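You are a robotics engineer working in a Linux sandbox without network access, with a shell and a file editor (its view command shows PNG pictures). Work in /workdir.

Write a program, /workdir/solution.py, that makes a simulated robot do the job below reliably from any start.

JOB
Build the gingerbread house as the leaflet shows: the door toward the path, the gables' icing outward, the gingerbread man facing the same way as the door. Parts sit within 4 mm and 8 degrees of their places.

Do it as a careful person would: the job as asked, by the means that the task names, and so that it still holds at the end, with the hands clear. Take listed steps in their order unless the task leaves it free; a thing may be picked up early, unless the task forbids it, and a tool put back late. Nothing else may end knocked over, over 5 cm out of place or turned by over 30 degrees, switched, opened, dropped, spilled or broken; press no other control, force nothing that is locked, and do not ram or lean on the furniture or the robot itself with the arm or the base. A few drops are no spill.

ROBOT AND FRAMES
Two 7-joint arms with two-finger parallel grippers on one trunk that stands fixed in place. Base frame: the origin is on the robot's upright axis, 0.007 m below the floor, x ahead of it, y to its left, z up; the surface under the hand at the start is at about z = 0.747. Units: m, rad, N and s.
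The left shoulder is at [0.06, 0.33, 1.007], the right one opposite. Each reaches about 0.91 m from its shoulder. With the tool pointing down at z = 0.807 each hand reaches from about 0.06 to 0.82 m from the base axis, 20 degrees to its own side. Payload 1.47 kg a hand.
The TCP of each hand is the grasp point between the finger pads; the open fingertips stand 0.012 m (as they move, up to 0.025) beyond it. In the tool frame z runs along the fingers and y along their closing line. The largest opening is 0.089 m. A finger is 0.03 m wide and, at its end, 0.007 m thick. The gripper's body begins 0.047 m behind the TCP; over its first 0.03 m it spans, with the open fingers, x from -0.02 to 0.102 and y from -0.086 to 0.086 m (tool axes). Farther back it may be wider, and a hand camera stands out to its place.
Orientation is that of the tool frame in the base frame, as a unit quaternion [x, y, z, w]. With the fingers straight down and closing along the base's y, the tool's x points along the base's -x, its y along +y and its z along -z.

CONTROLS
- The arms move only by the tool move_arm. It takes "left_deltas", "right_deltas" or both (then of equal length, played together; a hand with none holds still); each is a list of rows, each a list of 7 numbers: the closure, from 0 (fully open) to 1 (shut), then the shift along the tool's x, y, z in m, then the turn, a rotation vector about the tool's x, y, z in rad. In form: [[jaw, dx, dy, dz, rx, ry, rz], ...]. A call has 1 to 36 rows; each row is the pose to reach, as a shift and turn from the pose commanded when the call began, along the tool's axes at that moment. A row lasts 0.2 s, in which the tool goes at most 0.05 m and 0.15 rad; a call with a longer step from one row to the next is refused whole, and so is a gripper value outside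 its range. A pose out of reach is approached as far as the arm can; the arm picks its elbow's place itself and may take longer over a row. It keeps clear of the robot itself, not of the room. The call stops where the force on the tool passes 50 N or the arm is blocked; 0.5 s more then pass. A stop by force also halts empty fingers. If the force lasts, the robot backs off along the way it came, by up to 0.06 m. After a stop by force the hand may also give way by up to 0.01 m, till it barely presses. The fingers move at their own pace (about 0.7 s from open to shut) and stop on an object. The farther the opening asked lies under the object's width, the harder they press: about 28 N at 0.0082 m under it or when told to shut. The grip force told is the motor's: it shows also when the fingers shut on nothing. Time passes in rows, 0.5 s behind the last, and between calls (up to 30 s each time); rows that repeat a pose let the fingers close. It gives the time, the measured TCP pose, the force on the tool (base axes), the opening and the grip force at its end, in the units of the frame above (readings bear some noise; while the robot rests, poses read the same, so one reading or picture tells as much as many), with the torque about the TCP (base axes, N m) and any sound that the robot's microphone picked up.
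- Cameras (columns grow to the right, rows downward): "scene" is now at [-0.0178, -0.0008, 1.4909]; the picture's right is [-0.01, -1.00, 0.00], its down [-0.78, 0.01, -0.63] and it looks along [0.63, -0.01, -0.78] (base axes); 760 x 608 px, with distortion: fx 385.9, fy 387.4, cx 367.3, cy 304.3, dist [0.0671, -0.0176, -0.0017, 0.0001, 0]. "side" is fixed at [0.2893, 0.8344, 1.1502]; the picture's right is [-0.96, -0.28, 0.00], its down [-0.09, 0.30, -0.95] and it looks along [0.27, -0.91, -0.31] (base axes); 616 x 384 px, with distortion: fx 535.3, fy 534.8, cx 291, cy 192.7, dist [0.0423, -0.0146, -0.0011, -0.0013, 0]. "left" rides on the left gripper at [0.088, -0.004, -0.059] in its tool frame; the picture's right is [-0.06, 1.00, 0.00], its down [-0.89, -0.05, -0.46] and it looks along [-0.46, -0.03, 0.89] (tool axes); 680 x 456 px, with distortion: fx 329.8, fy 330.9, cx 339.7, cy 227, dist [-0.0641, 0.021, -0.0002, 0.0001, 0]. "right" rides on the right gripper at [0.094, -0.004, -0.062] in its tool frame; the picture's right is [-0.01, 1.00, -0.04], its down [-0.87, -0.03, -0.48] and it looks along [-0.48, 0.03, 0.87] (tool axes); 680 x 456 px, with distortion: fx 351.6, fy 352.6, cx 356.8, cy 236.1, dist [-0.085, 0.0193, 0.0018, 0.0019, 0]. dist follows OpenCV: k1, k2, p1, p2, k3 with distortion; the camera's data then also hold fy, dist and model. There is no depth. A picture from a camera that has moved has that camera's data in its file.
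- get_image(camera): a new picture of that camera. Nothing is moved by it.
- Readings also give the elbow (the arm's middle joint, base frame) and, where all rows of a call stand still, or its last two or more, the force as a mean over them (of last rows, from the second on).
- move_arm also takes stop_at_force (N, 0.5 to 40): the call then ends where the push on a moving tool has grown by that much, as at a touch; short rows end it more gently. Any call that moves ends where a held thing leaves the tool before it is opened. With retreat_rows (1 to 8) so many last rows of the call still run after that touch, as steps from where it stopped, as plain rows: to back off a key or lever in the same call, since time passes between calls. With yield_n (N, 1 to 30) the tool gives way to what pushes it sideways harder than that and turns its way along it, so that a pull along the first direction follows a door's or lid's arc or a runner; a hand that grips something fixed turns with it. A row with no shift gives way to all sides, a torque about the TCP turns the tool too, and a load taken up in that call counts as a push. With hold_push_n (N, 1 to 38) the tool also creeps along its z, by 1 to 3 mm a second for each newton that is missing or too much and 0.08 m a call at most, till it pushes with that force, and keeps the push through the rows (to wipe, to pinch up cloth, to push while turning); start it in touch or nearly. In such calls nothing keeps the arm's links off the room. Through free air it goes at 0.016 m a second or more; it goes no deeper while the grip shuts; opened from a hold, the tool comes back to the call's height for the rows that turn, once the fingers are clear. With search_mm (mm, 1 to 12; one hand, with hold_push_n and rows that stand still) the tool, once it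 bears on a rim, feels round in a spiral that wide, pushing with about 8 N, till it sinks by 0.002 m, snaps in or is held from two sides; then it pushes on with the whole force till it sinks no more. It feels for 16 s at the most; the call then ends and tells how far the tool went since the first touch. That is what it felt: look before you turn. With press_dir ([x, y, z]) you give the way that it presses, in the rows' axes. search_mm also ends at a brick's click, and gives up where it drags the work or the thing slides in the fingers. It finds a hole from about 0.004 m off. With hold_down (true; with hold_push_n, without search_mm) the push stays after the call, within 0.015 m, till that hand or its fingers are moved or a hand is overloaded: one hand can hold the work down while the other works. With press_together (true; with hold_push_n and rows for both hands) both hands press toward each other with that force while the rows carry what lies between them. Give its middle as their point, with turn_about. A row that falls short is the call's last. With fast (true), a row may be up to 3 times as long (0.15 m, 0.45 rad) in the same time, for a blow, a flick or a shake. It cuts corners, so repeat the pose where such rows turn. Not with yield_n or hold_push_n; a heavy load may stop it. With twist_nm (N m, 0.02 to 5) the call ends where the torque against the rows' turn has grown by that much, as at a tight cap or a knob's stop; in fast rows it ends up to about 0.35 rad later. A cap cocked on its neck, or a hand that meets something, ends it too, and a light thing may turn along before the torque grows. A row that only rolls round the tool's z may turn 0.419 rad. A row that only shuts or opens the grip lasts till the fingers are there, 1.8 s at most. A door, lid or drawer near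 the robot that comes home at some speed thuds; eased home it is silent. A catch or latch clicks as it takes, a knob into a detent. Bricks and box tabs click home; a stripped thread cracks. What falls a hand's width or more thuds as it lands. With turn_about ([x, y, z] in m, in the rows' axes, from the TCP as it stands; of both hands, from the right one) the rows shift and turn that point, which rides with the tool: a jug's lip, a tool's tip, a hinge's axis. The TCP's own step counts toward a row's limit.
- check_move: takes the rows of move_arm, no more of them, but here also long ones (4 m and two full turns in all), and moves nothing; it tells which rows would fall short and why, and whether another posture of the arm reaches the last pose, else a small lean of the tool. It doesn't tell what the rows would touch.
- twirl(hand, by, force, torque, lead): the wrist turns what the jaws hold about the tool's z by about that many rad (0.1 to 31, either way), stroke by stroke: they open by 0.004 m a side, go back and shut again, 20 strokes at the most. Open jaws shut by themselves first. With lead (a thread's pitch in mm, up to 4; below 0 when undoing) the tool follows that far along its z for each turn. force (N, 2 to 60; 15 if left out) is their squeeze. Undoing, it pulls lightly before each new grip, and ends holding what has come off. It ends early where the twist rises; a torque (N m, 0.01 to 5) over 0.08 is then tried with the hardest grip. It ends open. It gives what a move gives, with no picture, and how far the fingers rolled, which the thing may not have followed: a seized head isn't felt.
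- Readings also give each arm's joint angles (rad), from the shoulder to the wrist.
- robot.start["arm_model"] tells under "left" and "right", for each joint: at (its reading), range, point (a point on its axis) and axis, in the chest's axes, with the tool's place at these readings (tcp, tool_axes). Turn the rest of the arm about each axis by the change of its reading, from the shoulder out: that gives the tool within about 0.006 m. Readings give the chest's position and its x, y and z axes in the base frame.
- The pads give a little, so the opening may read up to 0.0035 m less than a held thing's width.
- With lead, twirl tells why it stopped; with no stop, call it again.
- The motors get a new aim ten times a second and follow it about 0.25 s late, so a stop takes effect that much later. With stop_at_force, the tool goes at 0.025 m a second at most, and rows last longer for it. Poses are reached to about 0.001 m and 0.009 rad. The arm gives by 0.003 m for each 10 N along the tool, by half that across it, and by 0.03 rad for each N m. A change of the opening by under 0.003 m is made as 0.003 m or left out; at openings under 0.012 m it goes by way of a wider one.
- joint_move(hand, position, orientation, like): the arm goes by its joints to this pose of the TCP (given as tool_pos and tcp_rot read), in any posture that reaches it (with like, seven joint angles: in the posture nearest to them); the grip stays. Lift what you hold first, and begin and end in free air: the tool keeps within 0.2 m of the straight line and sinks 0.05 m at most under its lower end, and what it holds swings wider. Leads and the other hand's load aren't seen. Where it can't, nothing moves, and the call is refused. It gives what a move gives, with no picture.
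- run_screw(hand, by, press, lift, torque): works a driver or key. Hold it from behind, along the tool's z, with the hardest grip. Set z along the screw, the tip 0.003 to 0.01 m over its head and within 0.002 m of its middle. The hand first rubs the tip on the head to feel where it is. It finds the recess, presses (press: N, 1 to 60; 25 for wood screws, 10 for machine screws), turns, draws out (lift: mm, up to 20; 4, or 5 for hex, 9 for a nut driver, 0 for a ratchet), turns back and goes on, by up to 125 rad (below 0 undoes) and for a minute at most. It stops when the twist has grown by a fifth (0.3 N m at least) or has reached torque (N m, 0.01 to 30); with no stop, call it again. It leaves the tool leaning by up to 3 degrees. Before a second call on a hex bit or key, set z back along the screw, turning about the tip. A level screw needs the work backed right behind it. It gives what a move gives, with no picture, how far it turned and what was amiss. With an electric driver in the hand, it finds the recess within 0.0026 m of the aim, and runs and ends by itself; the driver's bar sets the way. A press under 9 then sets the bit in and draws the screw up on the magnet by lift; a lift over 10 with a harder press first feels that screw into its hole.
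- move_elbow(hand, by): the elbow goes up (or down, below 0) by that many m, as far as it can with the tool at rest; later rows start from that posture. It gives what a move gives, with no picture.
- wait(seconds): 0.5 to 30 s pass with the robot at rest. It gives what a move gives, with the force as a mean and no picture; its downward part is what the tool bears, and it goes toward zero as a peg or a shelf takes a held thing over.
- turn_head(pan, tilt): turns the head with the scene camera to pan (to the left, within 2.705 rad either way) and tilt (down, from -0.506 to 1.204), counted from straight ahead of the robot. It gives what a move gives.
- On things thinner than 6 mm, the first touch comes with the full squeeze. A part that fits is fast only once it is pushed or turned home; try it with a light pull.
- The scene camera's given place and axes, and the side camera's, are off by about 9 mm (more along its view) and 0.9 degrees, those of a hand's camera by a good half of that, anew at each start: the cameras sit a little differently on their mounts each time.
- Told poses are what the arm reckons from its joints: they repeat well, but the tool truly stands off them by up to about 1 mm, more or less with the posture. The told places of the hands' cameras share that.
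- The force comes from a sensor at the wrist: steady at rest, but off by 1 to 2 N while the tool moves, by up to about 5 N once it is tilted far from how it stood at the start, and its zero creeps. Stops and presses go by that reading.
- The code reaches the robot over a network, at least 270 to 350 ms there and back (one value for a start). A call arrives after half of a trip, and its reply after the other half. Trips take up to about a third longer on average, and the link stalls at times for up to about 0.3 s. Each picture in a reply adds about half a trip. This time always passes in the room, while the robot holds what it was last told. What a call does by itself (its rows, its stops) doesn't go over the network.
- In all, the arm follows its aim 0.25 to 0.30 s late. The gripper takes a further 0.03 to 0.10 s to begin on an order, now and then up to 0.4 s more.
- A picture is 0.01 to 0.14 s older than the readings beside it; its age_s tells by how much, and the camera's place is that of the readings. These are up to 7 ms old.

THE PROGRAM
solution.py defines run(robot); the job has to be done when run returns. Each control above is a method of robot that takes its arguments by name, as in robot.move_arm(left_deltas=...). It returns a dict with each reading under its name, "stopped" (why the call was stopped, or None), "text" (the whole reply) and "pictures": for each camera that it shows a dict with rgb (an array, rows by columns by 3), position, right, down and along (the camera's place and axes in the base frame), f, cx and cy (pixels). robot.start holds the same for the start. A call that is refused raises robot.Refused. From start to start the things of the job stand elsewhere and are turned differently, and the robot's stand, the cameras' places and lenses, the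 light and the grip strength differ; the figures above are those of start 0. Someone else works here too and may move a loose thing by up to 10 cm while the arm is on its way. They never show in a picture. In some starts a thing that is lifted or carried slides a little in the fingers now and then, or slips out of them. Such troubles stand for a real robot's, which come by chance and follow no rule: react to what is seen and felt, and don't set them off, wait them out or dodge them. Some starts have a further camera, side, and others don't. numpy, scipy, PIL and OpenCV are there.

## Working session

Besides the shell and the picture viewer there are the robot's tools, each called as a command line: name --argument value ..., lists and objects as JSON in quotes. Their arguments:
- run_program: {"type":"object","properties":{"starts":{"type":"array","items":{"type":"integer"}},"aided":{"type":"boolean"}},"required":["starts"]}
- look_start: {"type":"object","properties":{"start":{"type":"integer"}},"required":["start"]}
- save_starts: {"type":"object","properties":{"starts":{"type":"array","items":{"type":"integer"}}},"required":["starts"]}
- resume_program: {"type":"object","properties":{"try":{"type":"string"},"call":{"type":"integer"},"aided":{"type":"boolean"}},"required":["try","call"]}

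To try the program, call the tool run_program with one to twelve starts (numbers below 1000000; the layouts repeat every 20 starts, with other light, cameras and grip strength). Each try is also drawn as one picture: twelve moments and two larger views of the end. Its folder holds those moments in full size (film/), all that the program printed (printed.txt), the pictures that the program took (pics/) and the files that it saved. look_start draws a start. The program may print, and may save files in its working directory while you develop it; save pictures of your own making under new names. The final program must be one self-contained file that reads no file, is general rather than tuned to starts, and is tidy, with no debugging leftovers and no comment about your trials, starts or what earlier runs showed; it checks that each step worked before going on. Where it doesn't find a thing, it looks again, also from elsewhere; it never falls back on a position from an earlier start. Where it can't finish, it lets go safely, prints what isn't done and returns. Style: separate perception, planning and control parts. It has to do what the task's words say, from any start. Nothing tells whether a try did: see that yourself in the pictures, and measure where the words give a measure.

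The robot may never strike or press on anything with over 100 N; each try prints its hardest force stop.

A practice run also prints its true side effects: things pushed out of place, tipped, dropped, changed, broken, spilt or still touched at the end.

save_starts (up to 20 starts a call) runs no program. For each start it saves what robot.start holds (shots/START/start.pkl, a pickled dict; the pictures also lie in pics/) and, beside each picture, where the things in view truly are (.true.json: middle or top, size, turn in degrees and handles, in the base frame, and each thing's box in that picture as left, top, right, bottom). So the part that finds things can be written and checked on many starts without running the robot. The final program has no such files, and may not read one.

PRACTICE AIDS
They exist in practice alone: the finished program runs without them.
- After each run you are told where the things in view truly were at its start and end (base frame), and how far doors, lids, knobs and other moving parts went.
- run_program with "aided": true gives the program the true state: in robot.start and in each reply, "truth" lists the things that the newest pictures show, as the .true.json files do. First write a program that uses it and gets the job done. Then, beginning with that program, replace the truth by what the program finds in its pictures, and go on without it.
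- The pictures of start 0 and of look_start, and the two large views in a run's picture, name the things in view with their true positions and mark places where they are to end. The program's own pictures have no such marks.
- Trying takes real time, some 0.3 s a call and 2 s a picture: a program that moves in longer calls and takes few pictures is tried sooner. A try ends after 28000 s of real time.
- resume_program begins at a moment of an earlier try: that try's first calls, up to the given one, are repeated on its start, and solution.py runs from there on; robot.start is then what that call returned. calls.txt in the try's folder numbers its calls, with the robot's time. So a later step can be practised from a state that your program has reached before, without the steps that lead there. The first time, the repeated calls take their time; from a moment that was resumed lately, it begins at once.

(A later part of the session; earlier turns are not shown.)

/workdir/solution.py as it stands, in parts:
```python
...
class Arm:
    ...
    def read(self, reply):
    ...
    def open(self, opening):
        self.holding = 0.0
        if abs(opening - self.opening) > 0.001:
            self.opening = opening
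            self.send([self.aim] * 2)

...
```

run_program --starts '[134,135,136,137,138,139,140,141,143,144,145,146]'

```text
start 134: the program ran to its end; ended at 1475 s after 633 calls; force stops 0; side effects: none; picture: runs/046_start134/film.png
truly, at the start (base frame, m): house base middle [0.477, -0.068, 0.758], turned -98.0 degrees; door gable middle [0.473, 0.167, 0.808], turned 82.0 degrees; window gable middle [0.537, 0.158, 0.808], turned 82.0 degrees; side wall middle [0.362, 0.183, 0.789], turned 82.0 degrees; roof panel middle [0.33, -0.311, 0.769], turned -72.0 degrees; side wall middle [0.415, 0.175, 0.789], turned 82.0 degrees; roof panel middle [0.506, -0.316, 0.769], turned 11.0 degrees; gingerbread chimney middle [0.359, -0.414, 0.776], turned 147.0 degrees; gingerbread tree middle [0.331, 0.229, 0.792], turned -92.0 degrees; gingerbread man middle [0.303, 0.149, 0.789], turned 82.0 degrees; peppermint stick middle [0.446, -0.395, 0.783], turned 108.0 degrees; peppermint stick middle [0.497, -0.427, 0.783], turned 57.0 degrees; roof board middle [0.42, -0.345, 0.758], turned -91.0 degrees; gingerbread board middle [0.423, 0.174, 0.756], turned -98.0 degrees; gingerbread leaflet middle [0.745, -0.074, 0.879], turned -96.0 degrees
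truly, at the end (base frame, m): house base middle [0.477, -0.069, 0.758], turned -98.0 degrees; door gable middle [0.458, -0.066, 0.809], turned -98.0 degrees; window gable middle [0.556, -0.079, 0.809], turned 82.0 degrees; side wall middle [0.501, -0.119, 0.79], turned -7.0 degrees; roof panel middle [0.503, -0.11, 0.851], turned 82.0 degrees; side wall middle [0.515, -0.027, 0.79], turned -8.0 degrees; roof panel middle [0.513, -0.035, 0.851], turned -98.0 degrees; gingerbread chimney middle [0.508, -0.073, 0.882], turned -98.0 degrees; gingerbread tree middle [0.461, 0.027, 0.793], turned 83.0 degrees; gingerbread man middle [0.435, -0.155, 0.79], turned -98.0 degrees; peppermint stick middle [0.411, -0.023, 0.784], turned -29.0 degrees; peppermint stick middle [0.401, -0.094, 0.784], turned -168.0 degrees; roof board middle [0.42, -0.345, 0.758], turned -91.0 degrees
side wall: the part slipped out of the fingers
side wall: the part slipped out of the fingers
The gingerbread house is built.

start 135: the program ran to its end; ended at 1372 s after 625 calls; force stops 0; side effects: none; picture: runs/046_start135/film.png
truly, at the start (base frame, m): house base middle [0.548, 0.085, 0.752], turned -92.0 degrees; door gable middle [0.612, 0.301, 0.802], turned -108.0 degrees; window gable middle [0.55, 0.321, 0.802], turned -107.0 degrees; side wall middle [0.422, 0.364, 0.783], turned 69.0 degrees; roof panel middle [0.508, -0.118, 0.763], turned 101.0 degrees; side wall middle [0.495, 0.338, 0.783], turned 73.0 degrees; roof panel middle [0.645, -0.18, 0.763], turned -101.0 degrees; gingerbread chimney middle [0.404, -0.201, 0.77], turned 41.0 degrees; gingerbread tree middle [0.405, 0.41, 0.786], turned 73.0 degrees; gingerbread man middle [0.38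, 0.33, 0.783], turned -111.0 degrees; peppermint stick middle [0.501, -0.226, 0.777], turned 80.0 degrees; peppermint stick middle [0.586, -0.239, 0.777], turned 149.0 degrees; roof board middle [0.524, -0.186, 0.752], turned -106.0 degrees; gingerbread board middle [0.502, 0.336, 0.75], turned -107.0 degrees; gingerbread leaflet middle [0.854, 0.069, 0.873], turned -86.0 degrees
truly, at the end (base frame, m): house base middle [0.548, 0.085, 0.752], turned -92.0 degrees; door gable middle [0.529, 0.085, 0.803], turned -92.0 degrees; window gable middle [0.627, 0.082, 0.803], turned 89.0 degrees; side wall middle [0.577, 0.038, 0.784], turned 177.0 degrees; roof panel middle [0.58, 0.122, 0.845], turned -92.0 degrees; side wall middle [0.58, 0.13, 0.784], turned 178.0 degrees; roof panel middle [0.577, 0.046, 0.845], turned 88.0 degrees; gingerbread chimney middle [0.578, 0.084, 0.876], turned -92.0 degrees; gingerbread tree middle [0.521, 0.177, 0.787], turned -91.0 degrees; gingerbread man middle [0.515, -0.007, 0.784], turned -91.0 degrees; peppermint stick middle [0.477, 0.123, 0.778], turned -157.0 degrees; peppermint stick middle [0.475, 0.051, 0.778], turned -35.0 degrees; gingerbread board middle [0.502, 0.336, 0.75], turned -107.0 degrees
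The gingerbread house is built.

start 136: the program ran to its end; ended at 1272 s after 545 calls; force stops 0; side effects: none; picture: runs/046_start136/film.png
truly, at the start (base frame, m): house base middle [0.604, 0.043, 0.749], turned -103.0 degrees; door gable middle [0.553, 0.29, 0.798], turned 80.0 degrees; window gable middle [0.617, 0.278, 0.798], turned 80.0 degrees; side wall middle [0.424, 0.319, 0.78], turned 78.0 degrees; roof panel middle [0.47, -0.184, 0.759], turned 91.0 degrees; side wall middle [0.496, 0.3, 0.78], turned 80.0 degrees; roof panel middle [0.713, -0.267, 0.756], turned 36.0 degrees; gingerbread chimney middle [0.44, -0.273, 0.766], turned 132.0 degrees; gingerbread tree middle [0.368, 0.28, 0.783], turned 79.0 degrees; gingerbread man middle [0.398, 0.361, 0.78], turned 80.0 degrees; peppermint stick middle [0.532, -0.306, 0.773], turned -35.0 degrees; peppermint stick middle [0.616, -0.281, 0.773], turned 33.0 degrees; gingerbread board middle [0.504, 0.299, 0.747], turned -100.0 degrees; roof board middle [0.534, -0.228, 0.748], turned -95.0 degrees; gingerbread leaflet middle [0.861, 0.061, 0.87], turned -90.0 degrees
truly, at the end (base frame, m): house base middle [0.604, 0.043, 0.749], turned -103.0 degrees; door gable middle [0.585, 0.048, 0.799], turned -103.0 degrees; window gable middle [0.682, 0.026, 0.799], turned 77.0 degrees; side wall middle [0.623, -0.009, 0.781], turned -13.0 degrees; roof panel middle [0.643, 0.073, 0.842], turned -103.0 degrees; side wall middle [0.644, 0.082, 0.781], turned 167.0 degrees; roof panel middle [0.626, -0.001, 0.842], turned -103.0 degrees; gingerbread chimney middle [0.633, 0.037, 0.873], turned 77.0 degrees; gingerbread tree middle [0.595, 0.139, 0.784], turned 77.0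 degrees; gingerbread man middle [0.555, -0.041, 0.781], turned -102.0 degrees; peppermint stick middle [0.542, 0.094, 0.774], turned -129.0 degrees; peppermint stick middle [0.526, 0.024, 0.774], turned -156.0 degrees; gingerbread board middle [0.505, 0.298, 0.747], turned -100.0 degrees
The gingerbread house is built.

start 137: the program ran to its end; ended at 1275 s after 558 calls; force stops 0; side effects: none; picture: runs/046_start137/film.png
truly, at the start (base frame, m): house base middle [0.551, -0.01, 0.749], turned -7.0 degrees; door gable middle [0.516, 0.233, 0.799], turned 95.0 degrees; window gable middle [0.581, 0.238, 0.799], turned -85.0 degrees; side wall middle [0.405, 0.224, 0.78], turned 95.0 degrees; roof panel middle [0.462, -0.247, 0.76], turned 99.0 degrees; side wall middle [0.459, 0.228, 0.78], turned 95.0 degrees; roof panel middle [0.618, -0.284, 0.76], turned 98.0 degrees; gingerbread chimney middle [0.445, -0.347, 0.767], turned 167.0 degrees; gingerbread tree middle [0.355, 0.178, 0.783], turned 95.0 degrees; gingerbread man middle [0.349, 0.261, 0.78], turned 94.0 degrees; peppermint stick middle [0.544, -0.36, 0.774], turned 69.0 degrees; peppermint stick middle [0.595, -0.373, 0.774], turned 81.0 degrees; gingerbread board middle [0.467, 0.229, 0.747], turned -85.0 degrees; roof board middle [0.543, -0.298, 0.749], turned -90.0 degrees
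truly, at the end (base frame, m): house base middle [0.551, -0.01, 0.749], turned -7.0 degrees; door gable middle [0.549, -0.03, 0.8], turned -7.0 degrees; window gable middle [0.561, 0.069, 0.8], turned 173.0 degrees; side wall middle [0.601, 0.014, 0.781], turned 83.0 degrees; roof panel middle [0.593, 0.015, 0.842], turned 173.0 degrees; side wall middle [0.509, 0.025, 0.781], turned 83.0 degrees; roof panel middle [0.517, 0.024, 0.842], turned 173.0 degrees; gingerbread chimney middle [0.555, 0.02, 0.874], turned 173.0 degrees; gingerbread tree middle [0.456, -0.029, 0.784], turned -7.0 degrees; gingerbread man middle [0.638, -0.052, 0.781], turned -6.0 degrees; peppermint stick middle [0.578, -0.086, 0.775], turned 23.0 degrees; peppermint stick middle [0.507, -0.078, 0.775], turned -30.0 degrees
roof panel: the part slipped out of the fingers
The gingerbread house is built.

start 138: the program ran to its end; ended at 1232 s after 570 calls; force stops 0; side effects: none; picture: runs/046_start138/film.png
truly, at the start (base frame, m): house base middle [0.611, 0.006, 0.761], turned -75.0 degrees; door gable middle [0.653, 0.299, 0.81], turned -71.0 degrees; window gable middle [0.591, 0.277, 0.81], turned -71.0 degrees; side wall middle [0.486, 0.24, 0.792], turned 109.0 degrees; roof panel middle [0.516, -0.262, 0.771], turned 100.0 degrees; side wall middle [0.516, 0.259, 0.792], turned 111.0 degrees; roof panel middle [0.661, -0.248, 0.771], turned 100.0 degrees; gingerbread chimney middle [0.502, -0.35, 0.778], turned -177.0 degrees; gingerbread tree middle [0.422, 0.263, 0.795], turned 109.0 degrees; gingerbread man middle [0.449, 0.183, 0.792], turned 109.0 degrees; peppermint stick middle [0.593, -0.384, 0.785], turned -88.0 degrees; peppermint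 stick middle [0.648, -0.346, 0.785], turned -30.0 degrees; roof board middle [0.592, -0.302, 0.76], turned -80.0 degrees; gingerbread board middle [0.544, 0.261, 0.759], turned -71.0 degrees
truly, at the end (base frame, m): house base middle [0.611, 0.006, 0.761], turned -75.0 degrees; door gable middle [0.592, 0.0, 0.811], turned -75.0 degrees; window gable middle [0.687, 0.026, 0.811], turned 105.0 degrees; side wall middle [0.652, -0.031, 0.793], turned 16.0 degrees; roof panel middle [0.63, 0.05, 0.854], turned 105.0 degrees; side wall middle [0.628, 0.058, 0.793], turned -164.0 degrees; roof panel middle [0.65, -0.023, 0.854], turned -75.0 degrees; gingerbread chimney middle [0.64, 0.013, 0.885], turned 105.0 degrees; gingerbread tree middle [0.557, 0.086, 0.796], turned -74.0 degrees; gingerbread man middle [0.606, -0.091, 0.793], turned -75.0 degrees; peppermint stick middle [0.551, -0.048, 0.786], turned -54.0 degrees; peppermint stick middle [0.531, 0.022, 0.786], turned -153.0 degrees
roof panel: it is not where it was
The gingerbread house is built.

start 139: the program ran to its end; ended at 1258 s after 555 calls; force stops 0; side effects: none; picture: runs/046_start139/film.png
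truly, at the start (base frame, m): house base middle [0.577, -0.04, 0.756], turned -165.0 degrees; door gable middle [0.658, 0.205, 0.805], turned 91.0 degrees; window gable middle [0.593, 0.204, 0.805], turned -89.0 degrees; side wall middle [0.481, 0.202, 0.787], turned 91.0 degrees; roof panel middle [0.46, -0.239, 0.766], turned -114.0 degrees; side wall middle [0.535, 0.203, 0.787], turned 91.0 degrees; roof panel middle [0.605, -0.275, 0.766], turned -98.0 degrees; gingerbread chimney middle [0.441, -0.313, 0.773], turned 43.0 degrees; gingerbread tree middle [0.429, 0.159, 0.79], turned 91.0 degrees; gingerbread man middle [0.445, 0.224, 0.787], turned 94.0 degrees; peppermint stick middle [0.49, -0.358, 0.78], turned 42.0 degrees; peppermint stick middle [0.597, -0.353, 0.78], turned 165.0 degrees; roof board middle [0.52, -0.298, 0.755], turned -102.0 degrees; gingerbread board middle [0.543, 0.203, 0.754], turned -89.0 degrees
truly, at the end (base frame, m): house base middle [0.577, -0.04, 0.756], turned -165.0 degrees; door gable middle [0.572, -0.021, 0.806], turned -165.0 degrees; window gable middle [0.597, -0.116, 0.806], turned 14.0 degrees; side wall middle [0.539, -0.081, 0.788], turned -75.0 degrees; roof panel middle [0.548, -0.079, 0.849], turned -165.0 degrees; side wall middle [0.629, -0.058, 0.788], turned 105.0 degrees; roof panel middle [0.621, -0.059, 0.849], turned -165.0 degrees; gingerbread chimney middle [0.584, -0.068, 0.88], turned 15.0 degrees; gingerbread tree middle [0.659, 0.013, 0.791], turned -166.0 degrees; gingerbread man middle [0.48, -0.035, 0.788], turned -166.0 degrees; peppermint stick middle [0.593, 0.04, 0.781], turned 124.0 degrees; peppermint stick middle [0.523, 0.021, 0.781], turned -63.0 degrees; roof board middle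 [0.52, -0.298, 0.755], turned -102.0 degrees
The gingerbread house is built.

start 140: the program ran to its end; ended at 1706 s after 752 calls; force stops 0; side effects: none; picture: runs/046_start140/film.png
truly, at the start (base frame, m): house base middle [0.598, 0.034, 0.759], turned 108.0 degrees; door gable middle [0.681, 0.278, 0.809], turned 93.0 degrees; window gable middle [0.633, 0.284, 0.809], turned 94.0 degrees; side wall middle [0.521, 0.275, 0.79], turned -86.0 degrees; roof panel middle [0.466, -0.208, 0.77], turned -150.0 degrees; side wall middle [0.575, 0.279, 0.79], turned 94.0 degrees; roof panel middle [0.622, -0.209, 0.77], turned -101.0 degrees; gingerbread chimney middle [0.444, -0.325, 0.772], turned 85.0 degrees; gingerbread tree middle [0.471, 0.229, 0.793], turned -86.0 degrees; gingerbread man middle [0.465, 0.313, 0.79], turned -86.0 degrees; peppermint stick middle [0.55, -0.318, 0.784], turned 152.0 degrees; peppermint stick middle [0.611, -0.327, 0.784], turned -2.0 degrees; gingerbread board middle [0.583, 0.28, 0.757], turned -86.0 degrees; roof board middle [0.554, -0.238, 0.759], turned -98.0 degrees
truly, at the end (base frame, m): house base middle [0.598, 0.034, 0.759], turned 108.0 degrees; door gable middle [0.617, 0.04, 0.81], turned 108.0 degrees; window gable middle [0.522, 0.01, 0.81], turned -72.0 degrees; side wall middle [0.555, 0.069, 0.791], turned 18.0 degrees; roof panel middle [0.56, 0.062, 0.852], turned -72.0 degrees; side wall middle [0.583, -0.02, 0.791], turned -162.0 degrees; roof panel middle [0.583, -0.01, 0.852], turned 108.0 degrees; gingerbread chimney middle [0.571, 0.025, 0.884], turned 108.0 degrees; gingerbread tree middle [0.656, -0.045, 0.794], turned -72.0 degrees; gingerbread man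 middle [0.599, 0.131, 0.791], turned 107.0 degrees; peppermint stick middle [0.656, 0.091, 0.785], turned -29.0 degrees; peppermint stick middle [0.678, 0.022, 0.785], turned -113.0 degrees
gingerbread man: it is not where it was
peppermint stick: the base is not where it was
The gingerbread house is built.

start 141: the program ran to its end; ended at 1187 s after 527 calls; force stops 0; side effects: none; picture: runs/046_start141/film.png
truly, at the start (base frame, m): house base middle [0.471, 0.065, 0.761], turned -82.0 degrees; door gable middle [0.449, 0.305, 0.81], turned 103.0 degrees; window gable middle [0.513, 0.319, 0.81], turned 103.0 degrees; side wall middle [0.34, 0.28, 0.792], turned 103.0 degrees; roof panel middle [0.331, -0.193, 0.771], turned 154.0 degrees; side wall middle [0.393, 0.292, 0.792], turned 103.0 degrees; roof panel middle [0.474, -0.176, 0.771], turned -117.0 degrees; gingerbread chimney middle [0.396, -0.293, 0.778], turned -142.0 degrees; gingerbread tree middle [0.298, 0.227, 0.795], turned -77.0 degrees; gingerbread man middle [0.3, 0.296, 0.792], turned -68.0 degrees; peppermint stick middle [0.434, -0.25, 0.785], turned 3.0 degrees; peppermint stick middle [0.516, -0.258, 0.785], turned 113.0 degrees; gingerbread board middle [0.4, 0.294, 0.759], turned -77.0 degrees; roof board middle [0.434, -0.202, 0.76], turned -73.0 degrees; gingerbread leaflet middle [0.74, -0.018, 0.881], turned -86.0 degrees
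truly, at the end (base frame, m): house base middle [0.471, 0.065, 0.761], turned -82.0 degrees; door gable middle [0.453, 0.062, 0.811], turned -82.0 degrees; window gable middle [0.55, 0.076, 0.811], turned 98.0 degrees; side wall middle [0.494, 0.115, 0.793], turned -172.0 degrees; roof panel middle [0.508, 0.032, 0.853], turned 98.0 degrees; side wall middle [0.509, 0.024, 0.793], turned -171.0 degrees; roof panel middle [0.496, 0.107, 0.853], turned 98.0 degrees; gingerbread chimney middle [0.501, 0.069, 0.885], turned 98.0 degrees; gingerbread tree middle [0.428, 0.152, 0.796], turned 99.0 degrees; gingerbread man middle [0.455, -0.03, 0.793], turned -82.0 degrees; peppermint stick middle [0.394, 0.09, 0.786], turned -130.0 degrees; peppermint stick middle [0.405, 0.019, 0.786], turned -118.0 degrees; gingerbread board middle [0.4, 0.294, 0.759], turned -77.0 degrees; red t-shirt middle [0.51, -0.774, 0.78], its own corners (two of the hem, then the upper outer ends) [[0.589, -0.764, 0.75], [0.518, -0.777, 0.75], [0.455, -0.678, 0.75], [0.57, -0.847, 0.75]], the middle of its top edge [0.425, -0.757, 0.754], 21% lying open
The gingerbread house is built.

start 143: the program ran to its end; ended at 1184 s after 518 calls; force stops 0; side effects: none; picture: runs/046_start143/film.png
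truly, at the start (base frame, m): house base middle [0.479, -0.007, 0.758], turned -80.0 degrees; door gable middle [0.507, 0.231, 0.808], turned -78.0 degrees; window gable middle [0.463, 0.243, 0.808], turned -85.0 degrees; side wall middle [0.352, 0.233, 0.789], turned 95.0 degrees; roof panel middle [0.398, -0.254, 0.769], turned 108.0 degrees; side wall middle [0.383, 0.243, 0.789], turned 102.0 degrees; roof panel middle [0.534, -0.207, 0.769], turned -85.0 degrees; gingerbread chimney middle [0.401, -0.367, 0.776], turned 51.0 degrees; gingerbread tree middle [0.303, 0.186, 0.792], turned 95.0 degrees; gingerbread man middle [0.313, 0.256, 0.789], turned 102.0 degrees; peppermint stick middle [0.462, -0.327, 0.783], turned 99.0 degrees; peppermint stick middle [0.562, -0.287, 0.783], turned -38.0 degrees; gingerbread board middle [0.414, 0.239, 0.756], turned -85.0 degrees; roof board middle [0.475, -0.263, 0.758], turned -82.0 degrees; gingerbread leaflet middle [0.775, -0.037, 0.879], turned -90.0 degrees
truly, at the end (base frame, m): house base middle [0.479, -0.007, 0.758], turned -80.0 degrees; door gable middle [0.46, -0.01, 0.809], turned -80.0 degrees; window gable middle [0.557, 0.007, 0.809], turned 100.0 degrees; side wall middle [0.501, 0.045, 0.79], turned -170.0 degrees; roof panel middle [0.502, 0.036, 0.851], turned 100.0 degrees; side wall middle [0.518, -0.046, 0.79], turned 11.0 degrees; roof panel middle [0.516, -0.039, 0.851], turned 100.0 degrees; gingerbread chimney middle [0.509, -0.002, 0.883], turned -80.0 degrees; gingerbread tree middle [0.433, 0.079, 0.793], turned -79.0 degrees; gingerbread man middle [0.466, -0.103, 0.79], turned -80.0 degrees; peppermint stick middle [0.402, 0.016, 0.784], turned -56.0 degrees; peppermint stick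 middle [0.414, -0.055, 0.784], turned 158.0 degrees; gingerbread board middle [0.413, 0.239, 0.756], turned -85.0 degrees; roof board middle [0.475, -0.263, 0.758], turned -82.0 degrees
The gingerbread house is built.

start 144: the program ran to its end; ended at 1199 s after 519 calls; force stops 0; side effects: none; picture: runs/046_start144/film.png
truly, at the start (base frame, m): house base middle [0.626, -0.065, 0.759], turned -92.0 degrees; door gable middle [0.593, 0.198, 0.808], turned 76.0 degrees; window gable middle [0.656, 0.182, 0.808], turned 77.0 degrees; side wall middle [0.484, 0.224, 0.79], turned 76.0 degrees; roof panel middle [0.469, -0.283, 0.769], turned -93.0 degrees; side wall middle [0.537, 0.211, 0.79], turned 75.0 degrees; roof panel middle [0.617, -0.286, 0.769], turned 83.0 degrees; gingerbread chimney middle [0.43, -0.452, 0.76], turned -162.0 degrees; gingerbread tree middle [0.423, 0.196, 0.793], turned 76.0 degrees; gingerbread man middle [0.443, 0.278, 0.79], turned 76.0 degrees; peppermint stick middle [0.525, -0.392, 0.783], turned 140.0 degrees; peppermint stick middle [0.616, -0.37, 0.783], turned 82.0 degrees; gingerbread board middle [0.545, 0.209, 0.757], turned -104.0 degrees; roof board middle [0.553, -0.323, 0.758], turned -93.0 degrees
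truly, at the end (base frame, m): house base middle [0.626, -0.065, 0.759], turned -92.0 degrees; door gable middle [0.606, -0.065, 0.809], turned -92.0 degrees; window gable middle [0.705, -0.067, 0.809], turned 88.0 degrees; side wall middle [0.654, -0.113, 0.791], turned -1.0 degrees; roof panel middle [0.655, -0.104, 0.852], turned 89.0 degrees; side wall middle [0.658, -0.02, 0.791], turned 178.0 degrees; roof panel middle [0.657, -0.028, 0.852], turned 89.0 degrees; gingerbread chimney middle [0.655, -0.066, 0.883], turned -91.0 degrees; gingerbread tree middle [0.599, 0.027, 0.794], turned -91.0 degrees; gingerbread man middle [0.593, -0.157, 0.791], turned -92.0 degrees; peppermint stick middle [0.553, -0.099, 0.784], turned 31.0 degrees; peppermint stick middle [0.555, -0.027, 0.784], turned -146.0 degrees; roof board middle [0.553, -0.323, 0.758], turned -93.0 degrees
The gingerbread house is built.

start 145: the program ran to its end; ended at 1241 s after 553 calls; force stops 0; side effects: none; picture: runs/046_start145/film.png
truly, at the start (base frame, m): house base middle [0.48, 0.036, 0.749], turned -80.0 degrees; door gable middle [0.51, 0.266, 0.798], turned 96.0 degrees; window gable middle [0.445, 0.259, 0.798], turned 96.0 degrees; side wall middle [0.334, 0.246, 0.78], turned 96.0 degrees; roof panel middle [0.366, -0.233, 0.759], turned 6.0 degrees; side wall middle [0.388, 0.253, 0.78], turned 96.0 degrees; roof panel middle [0.502, -0.195, 0.759], turned -108.0 degrees; gingerbread chimney middle [0.285, -0.335, 0.753], turned -175.0 degrees; gingerbread tree middle [0.286, 0.199, 0.783], turned -84.0 degrees; gingerbread man middle [0.295, 0.284, 0.78], turned -85.0 degrees; peppermint stick middle [0.428, -0.31, 0.773], turned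 -159.0 degrees; peppermint stick middle [0.507, -0.293, 0.773], turned 121.0 degrees; gingerbread board middle [0.396, 0.253, 0.747], turned -84.0 degrees; roof board middle [0.441, -0.231, 0.748], turned -84.0 degrees; gingerbread leaflet middle [0.744, 0.022, 0.869], turned -79.0 degrees
truly, at the end (base frame, m): house base middle [0.48, 0.036, 0.749], turned -80.0 degrees; door gable middle [0.461, 0.032, 0.799], turned -80.0 degrees; window gable middle [0.558, 0.049, 0.799], turned 100.0 degrees; side wall middle [0.503, 0.087, 0.781], turned 9.0 degrees; roof panel middle [0.517, 0.004, 0.842], turned 100.0 degrees; side wall middle [0.519, -0.004, 0.781], turned -170.0 degrees; roof panel middle [0.503, 0.078, 0.842], turned -80.0 degrees; gingerbread chimney middle [0.508, 0.041, 0.873], turned -80.0 degrees; gingerbread tree middle [0.435, 0.122, 0.784], turned 100.0 degrees; gingerbread man middle [0.467, -0.06, 0.781], turned -81.0 degrees; peppermint stick middle [0.415, -0.012, 0.774], turned -122.0 degrees; peppermint stick middle [0.403, 0.059, 0.774], turned -101.0 degrees; gingerbread board middle [0.396, 0.253, 0.747], turned -84.0 degrees; roof board middle [0.441, -0.231, 0.748], turned -84.0 degrees
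The gingerbread house is built.

start 146: the program ran to its end; ended at 1211 s after 528 calls; force stops 0; side effects: none; picture: runs/046_start146/film.png
truly, at the start (base frame, m): house base middle [0.492, -0.096, 0.76], turned -101.0 degrees; door gable middle [0.558, 0.147, 0.81], turned -90.0 degrees; window gable middle [0.478, 0.148, 0.81], turned -90.0 degrees; side wall middle [0.381, 0.146, 0.791], turned 90.0 degrees; roof panel middle [0.371, -0.37, 0.771], turned 22.0 degrees; side wall middle [0.435, 0.147, 0.791], turned 90.0 degrees; roof panel middle [0.517, -0.346, 0.771], turned -56.0 degrees; gingerbread chimney middle [0.306, -0.442, 0.778], turned 145.0 degrees; gingerbread tree middle [0.328, 0.104, 0.794], turned 90.0 degrees; gingerbread man middle [0.328, 0.188, 0.791], turned 90.0 degrees; peppermint stick middle [0.412, -0.452, 0.785], turned 169.0 degrees; peppermint stick middle [0.506, -0.435, 0.785], turned 98.0 degrees; roof board middle [0.415, -0.371, 0.76], turned -90.0 degrees; gingerbread leaflet middle [0.764, -0.158, 0.881], turned -83.0 degrees; gingerbread board middle [0.443, 0.147, 0.758], turned -90.0 degrees
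truly, at the end (base frame, m): house base middle [0.492, -0.096, 0.76], turned -101.0 degrees; door gable middle [0.473, -0.092, 0.811], turned -101.0 degrees; window gable middle [0.57, -0.112, 0.811], turned 79.0 degrees; side wall middle [0.512, -0.148, 0.792], turned -11.0 degrees; roof panel middle [0.515, -0.139, 0.853], turned 79.0 degrees; side wall middle [0.53, -0.057, 0.792], turned 169.0 degrees; roof panel middle [0.529, -0.065, 0.853], turned -101.0 degrees; gingerbread chimney middle [0.521, -0.102, 0.885], turned 79.0 degrees; gingerbread tree middle [0.481, -0.001, 0.795], turned -101.0 degrees; gingerbread man middle [0.444, -0.181, 0.792], turned -102.0 degrees; peppermint stick middle [0.414, -0.117, 0.786], turned 4.0 degrees; peppermint stick middle [0.428, -0.047, 0.786], turned -146.0 degrees; roof board middle [0.415, -0.371, 0.76], turned -90.0 degrees
The gingerbread house is built.
```

```bash
cd /workdir; cat > dev/final_check.py <<'E'
import numpy as np,itertools
# x y z yaw of: base, door, window, wall, roof, wall, roof, chimney, tree, man, stick, stick (as told after the run)
D={134:"477 -69 758 -98;458 -66 809 -98;556 -79 809 82;501 -119 790 -7;503 -110 851 82;515 -27 790 -8;513 -35 851 -98;508 -73 882 -98;461 27 793 83;435 -155 790 -98;411 -23 784 0;401 -94 784 0",
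135:"548 85 752 -92;529 85 803 -92;627 82 803 89;577 38 784 177;580 122 845 -92;580 130 784 178;577 46 845 88;578 84 876 -92;521 177 787 -91;515 -7 784 -91;477 123 778 0;475 51 778 0",
136:"604 43 749 -103;585 48 799 -103;682 26 799 77;623 -9 781 -13;643 73 842 -103;644 82 781 167;626 -1 842 -103;633 37 873 77;595 139 784 77;555 -41 781 -102;542 94 774 0;526 24 774 0",
137:"551 -10 749 -7;549 -30 800 -7;561 69 800 173;601 14 781 83;593 15 842 173;509 25 781 83;517 24 842 173;555 20 874 173;456 -29 784 -7;638 -52 781 -6;578 -86 775 0;507 -78 775 0",
138:"611 6 761 -75;592 0 811 -75;687 26 811 105;652 -31 793 16;630 50 854 105;628 58 793 -164;650 -23 854 -75;640 13 885 105;557 86 796 -74;606 -91 793 -75;551 -48 786 0;531 22 786 0",
139:"577 -40 756 -165;572 -21 806 -165;597 -116 806 14;539 -81 788 -75;548 -79 849 -165;629 -58 788 105;621 -59 849 -165;584 -68 880 15;659 13 791 -166;480 -35 788 -166;593 40 781 0;523 21 781 0",
140:"598 34 759 108;617 40 810 108;522 10 810 -72;555 69 791 18;560 62 852 -72;583 -20 791 -162;583 -10 852 108;571 25 884 108;656 -45 794 -72;599 131 791 107;656 91 785 0;678 22 785 0",
141:"471 65 761 -82;453 62 811 -82;550 76 811 98;494 115 793 -172;508 32 853 98;509 24 793 -171;496 107 853 98;501 69 885 98;428 152 796 99;455 -30 793 -82;394 90 786 0;405 19 786 0",
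143:"479 -7 758 -80;460 -10 809 -80;557 7 809 100;501 45 790 -170;502 36 851 100;518 -46 790 11;516 -39 851 100;509 -2 883 -80;433 79 793 -79;466 -103 790 -80;402 16 784 0;414 -55 784 0",
144:"626 -65 759 -92;606 -65 809 -92;705 -67 809 88;654 -113 791 -1;655 -104 852 89;658 -20 791 178;657 -28 852 89;655 -66 883 -91;599 27 794 -91;593 -157 791 -92;553 -99 784 0;555 -27 784 0",
145:"480 36 749 -80;461 32 799 -80;558 49 799 100;503 87 781 9;517 4 842 100;519 -4 781 -170;503 78 842 -80;508 41 873 -80;435 122 784 100;467 -60 781 -81;415 -12 774 0;403 59 774 0",
146:"492 -96 760 -101;473 -92 811 -101;570 -112 811 79;512 -148 792 -11;515 -139 853 79;530 -57 792 169;529 -65 853 -101;521 -102 885 79;481 -1 795 -101;444 -181 792 -102;414 -117 786 0;428 -47 786 0"}
G=[('door',0,-19,50.5,0,360),('window',0,79,50.5,180,360),('wall',47,30,32,90,180),('roof',38,30,93,0,180),('wall',47,30,32,90,180),('roof',38,30,93,0,180),('chimney',0,30,124.5,0,180),('tree',-92,-30,35,0,180),('man',92,-30,32,0,360),('stick',36,-72,25.5,0,0),('stick',36,-72,25.5,0,0)]
for n,s in D.items():
    A=np.array([r.split() for r in s.split(';')],float);b=A[0];a=np.radians(b[3]);R=np.array([[np.cos(a),np.sin(a),0],[-np.sin(a),np.cos(a),0],[0,0,1]])
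    L=(A[1:,:3]-b[:3])@R.T;E=[];T=[]
    for l,r,(k,x,y,z,t,m) in zip(L,A[1:],G):
        if k in('wall','roof','stick'): x*=np.sign(l[0])
        E.append((round(float(np.linalg.norm(l-(x,y,z))),1),k));T.append(abs((r[3]-b[3]-t+m/2)%m-m/2) if m else 0)
    print(n,'worst mm',max(E),'worst deg',max(T),'pairs on both sides',all(L[i,0]*L[j,0]<0 for i,j in((2,4),(3,5),(9,10))))
E
python3 dev/final_check.py; md5sum solution.py runs/046_start134/solution.py; ls runs/046_start134/pics | tail -4; python3 - <<'E'
import glob,cv2,numpy as np
ims=[]
for d in sorted(glob.glob('/workdir/runs/046_start*')):
    f=sorted(glob.glob(d+'/pics/*.png')+glob.glob(d+'/pics/*.jpg'));im=cv2.resize(cv2.imread(f[-2]),(476,319),interpolation=cv2.INTER_AREA);cv2.putText(im,d[-3:]+' '+f[-2].split('/')[-1],(5,20),0,.6,(0,255,0),2);ims.append(im)
cv2.imwrite('/tmp/end.png',np.vstack([np.hstack(ims[i:i+4]) for i in (0,4,8)]))
E
```

```text
134 worst mm (1.8, 'wall') worst deg 1.0 pairs on both sides True
135 worst mm (1.2, 'wall') worst deg 1.0 pairs on both sides True
136 worst mm (1.4, 'window') worst deg 1.0 pairs on both sides True
137 worst mm (1.3, 'door') worst deg 1.0 pairs on both sides True
138 worst mm (1.6, 'tree') worst deg 1.0 pairs on both sides True
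139 worst mm (1.7, 'wall') worst deg 1.0 pairs on both sides True
140 worst mm (2.5, 'roof') worst deg 1.0 pairs on both sides True
141 worst mm (2.3, 'roof') worst deg 1.0 pairs on both sides True
143 worst mm (2.4, 'wall') worst deg 1.0 pairs on both sides True
144 worst mm (1.3, 'door') worst deg 1.0 pairs on both sides True
145 worst mm (1.7, 'wall') worst deg 1.0 pairs on both sides True
146 worst mm (1.5, 'wall') worst deg 1.0 pairs on both sides True
74224f7dee00bd3a59d0f09975789619  solution.py
74224f7dee00bd3a59d0f09975789619  runs/046_start134/solution.py
688_right.json
688_right.png
691_right.json
691_right.png
```

View /tmp/end.png

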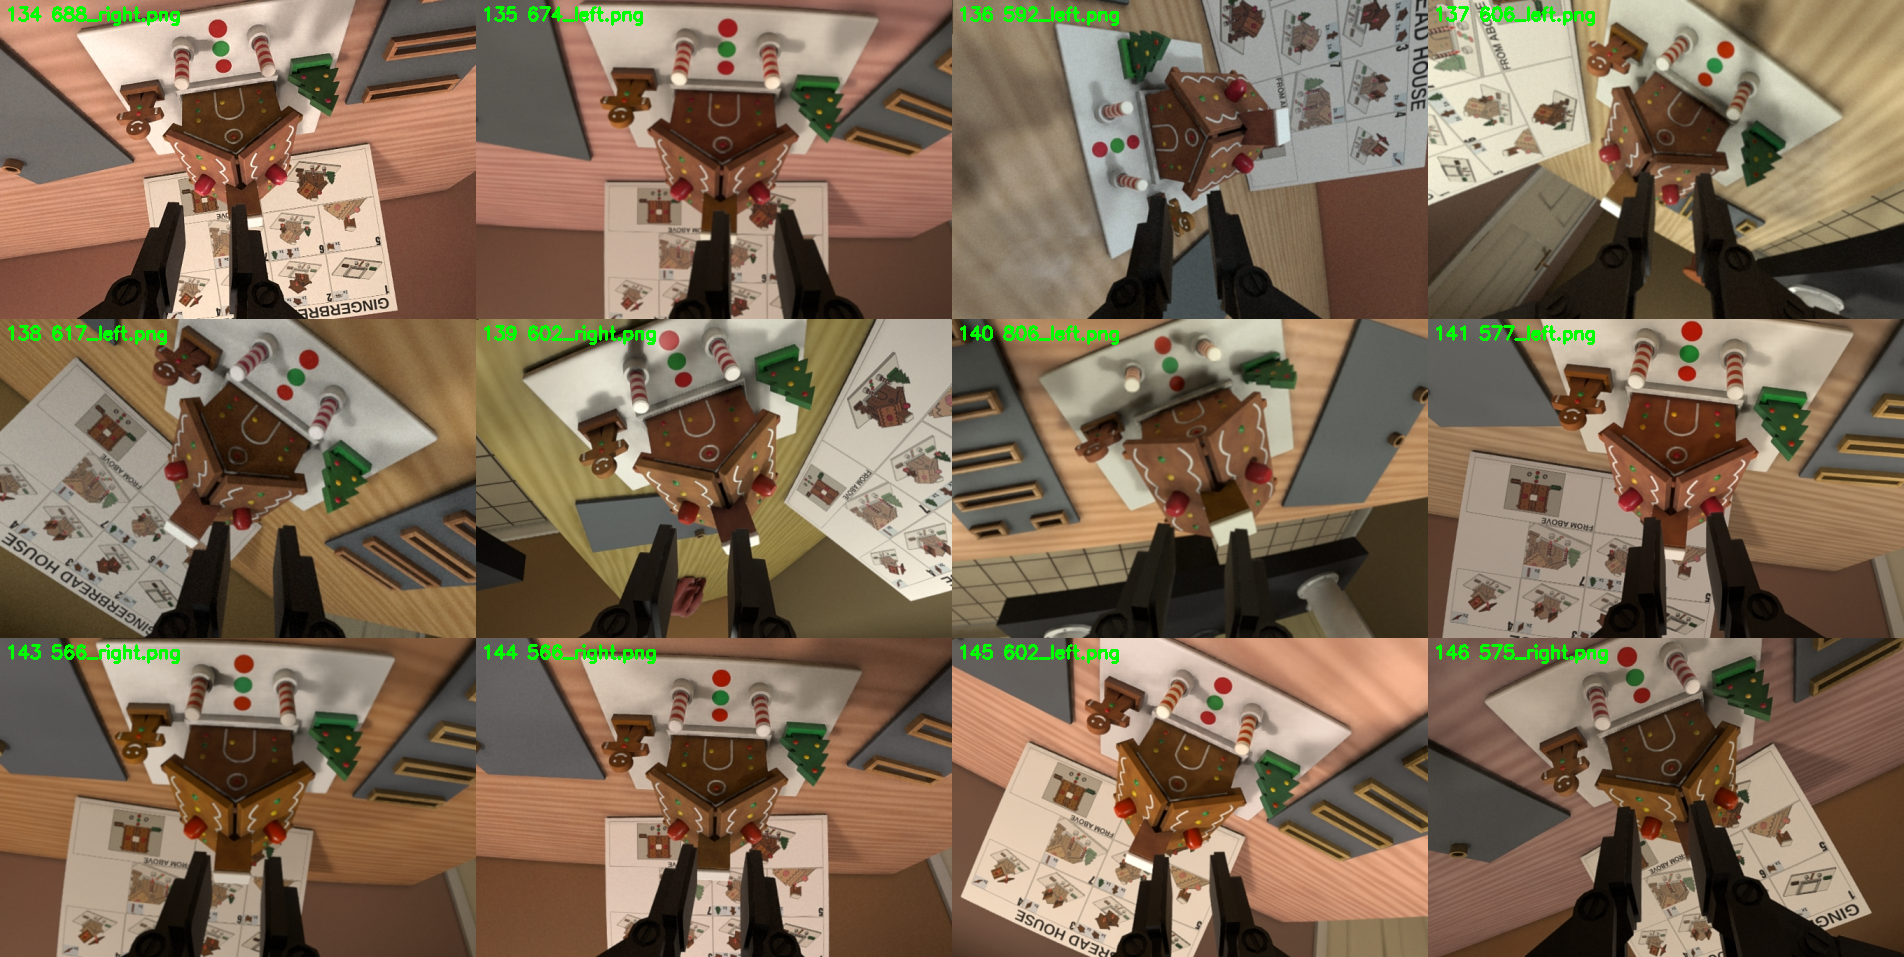

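```bash
cd /workdir && md5sum solution.py runs/046_start146/solution.py && python3 -c "import solution; print(callable(solution.run))"; grep -H -v "is built" runs/046_start*/printed.txt
```

```text
74224f7dee00bd3a59d0f09975789619  solution.py
74224f7dee00bd3a59d0f09975789619  runs/046_start146/solution.py
True
runs/046_start134/printed.txt:side wall: the part slipped out of the fingers
runs/046_start134/printed.txt:side wall: the part slipped out of the fingers
runs/046_start137/printed.txt:roof panel: the part slipped out of the fingers
runs/046_start138/printed.txt:roof panel: it is not where it was
runs/046_start140/printed.txt:gingerbread man: it is not where it was
runs/046_start140/printed.txt:peppermint stick: the base is not where it was
```

```bash
cd /workdir && md5sum solution.py && wc -l solution.py && python3 -c "import ast;ast.parse(open('solution.py').read());print('parses')" && grep -nE "open\(|imread|imwrite|np\.load|np\.save|pickle|truth|TODO|DEBUG" solution.py; grep -n "^def run" solution.py
```

```text
74224f7dee00bd3a59d0f09975789619  solution.py
2431 solution.py
parses
1947:    def open(self, opening):
1955:        self.open(width - SQUEEZE)
2257:        arm.open(move.grip.opening)
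2271:        arm.open(grip.opening)
2365:        arm.open(grip.opening)
2425:def run(robot):
```

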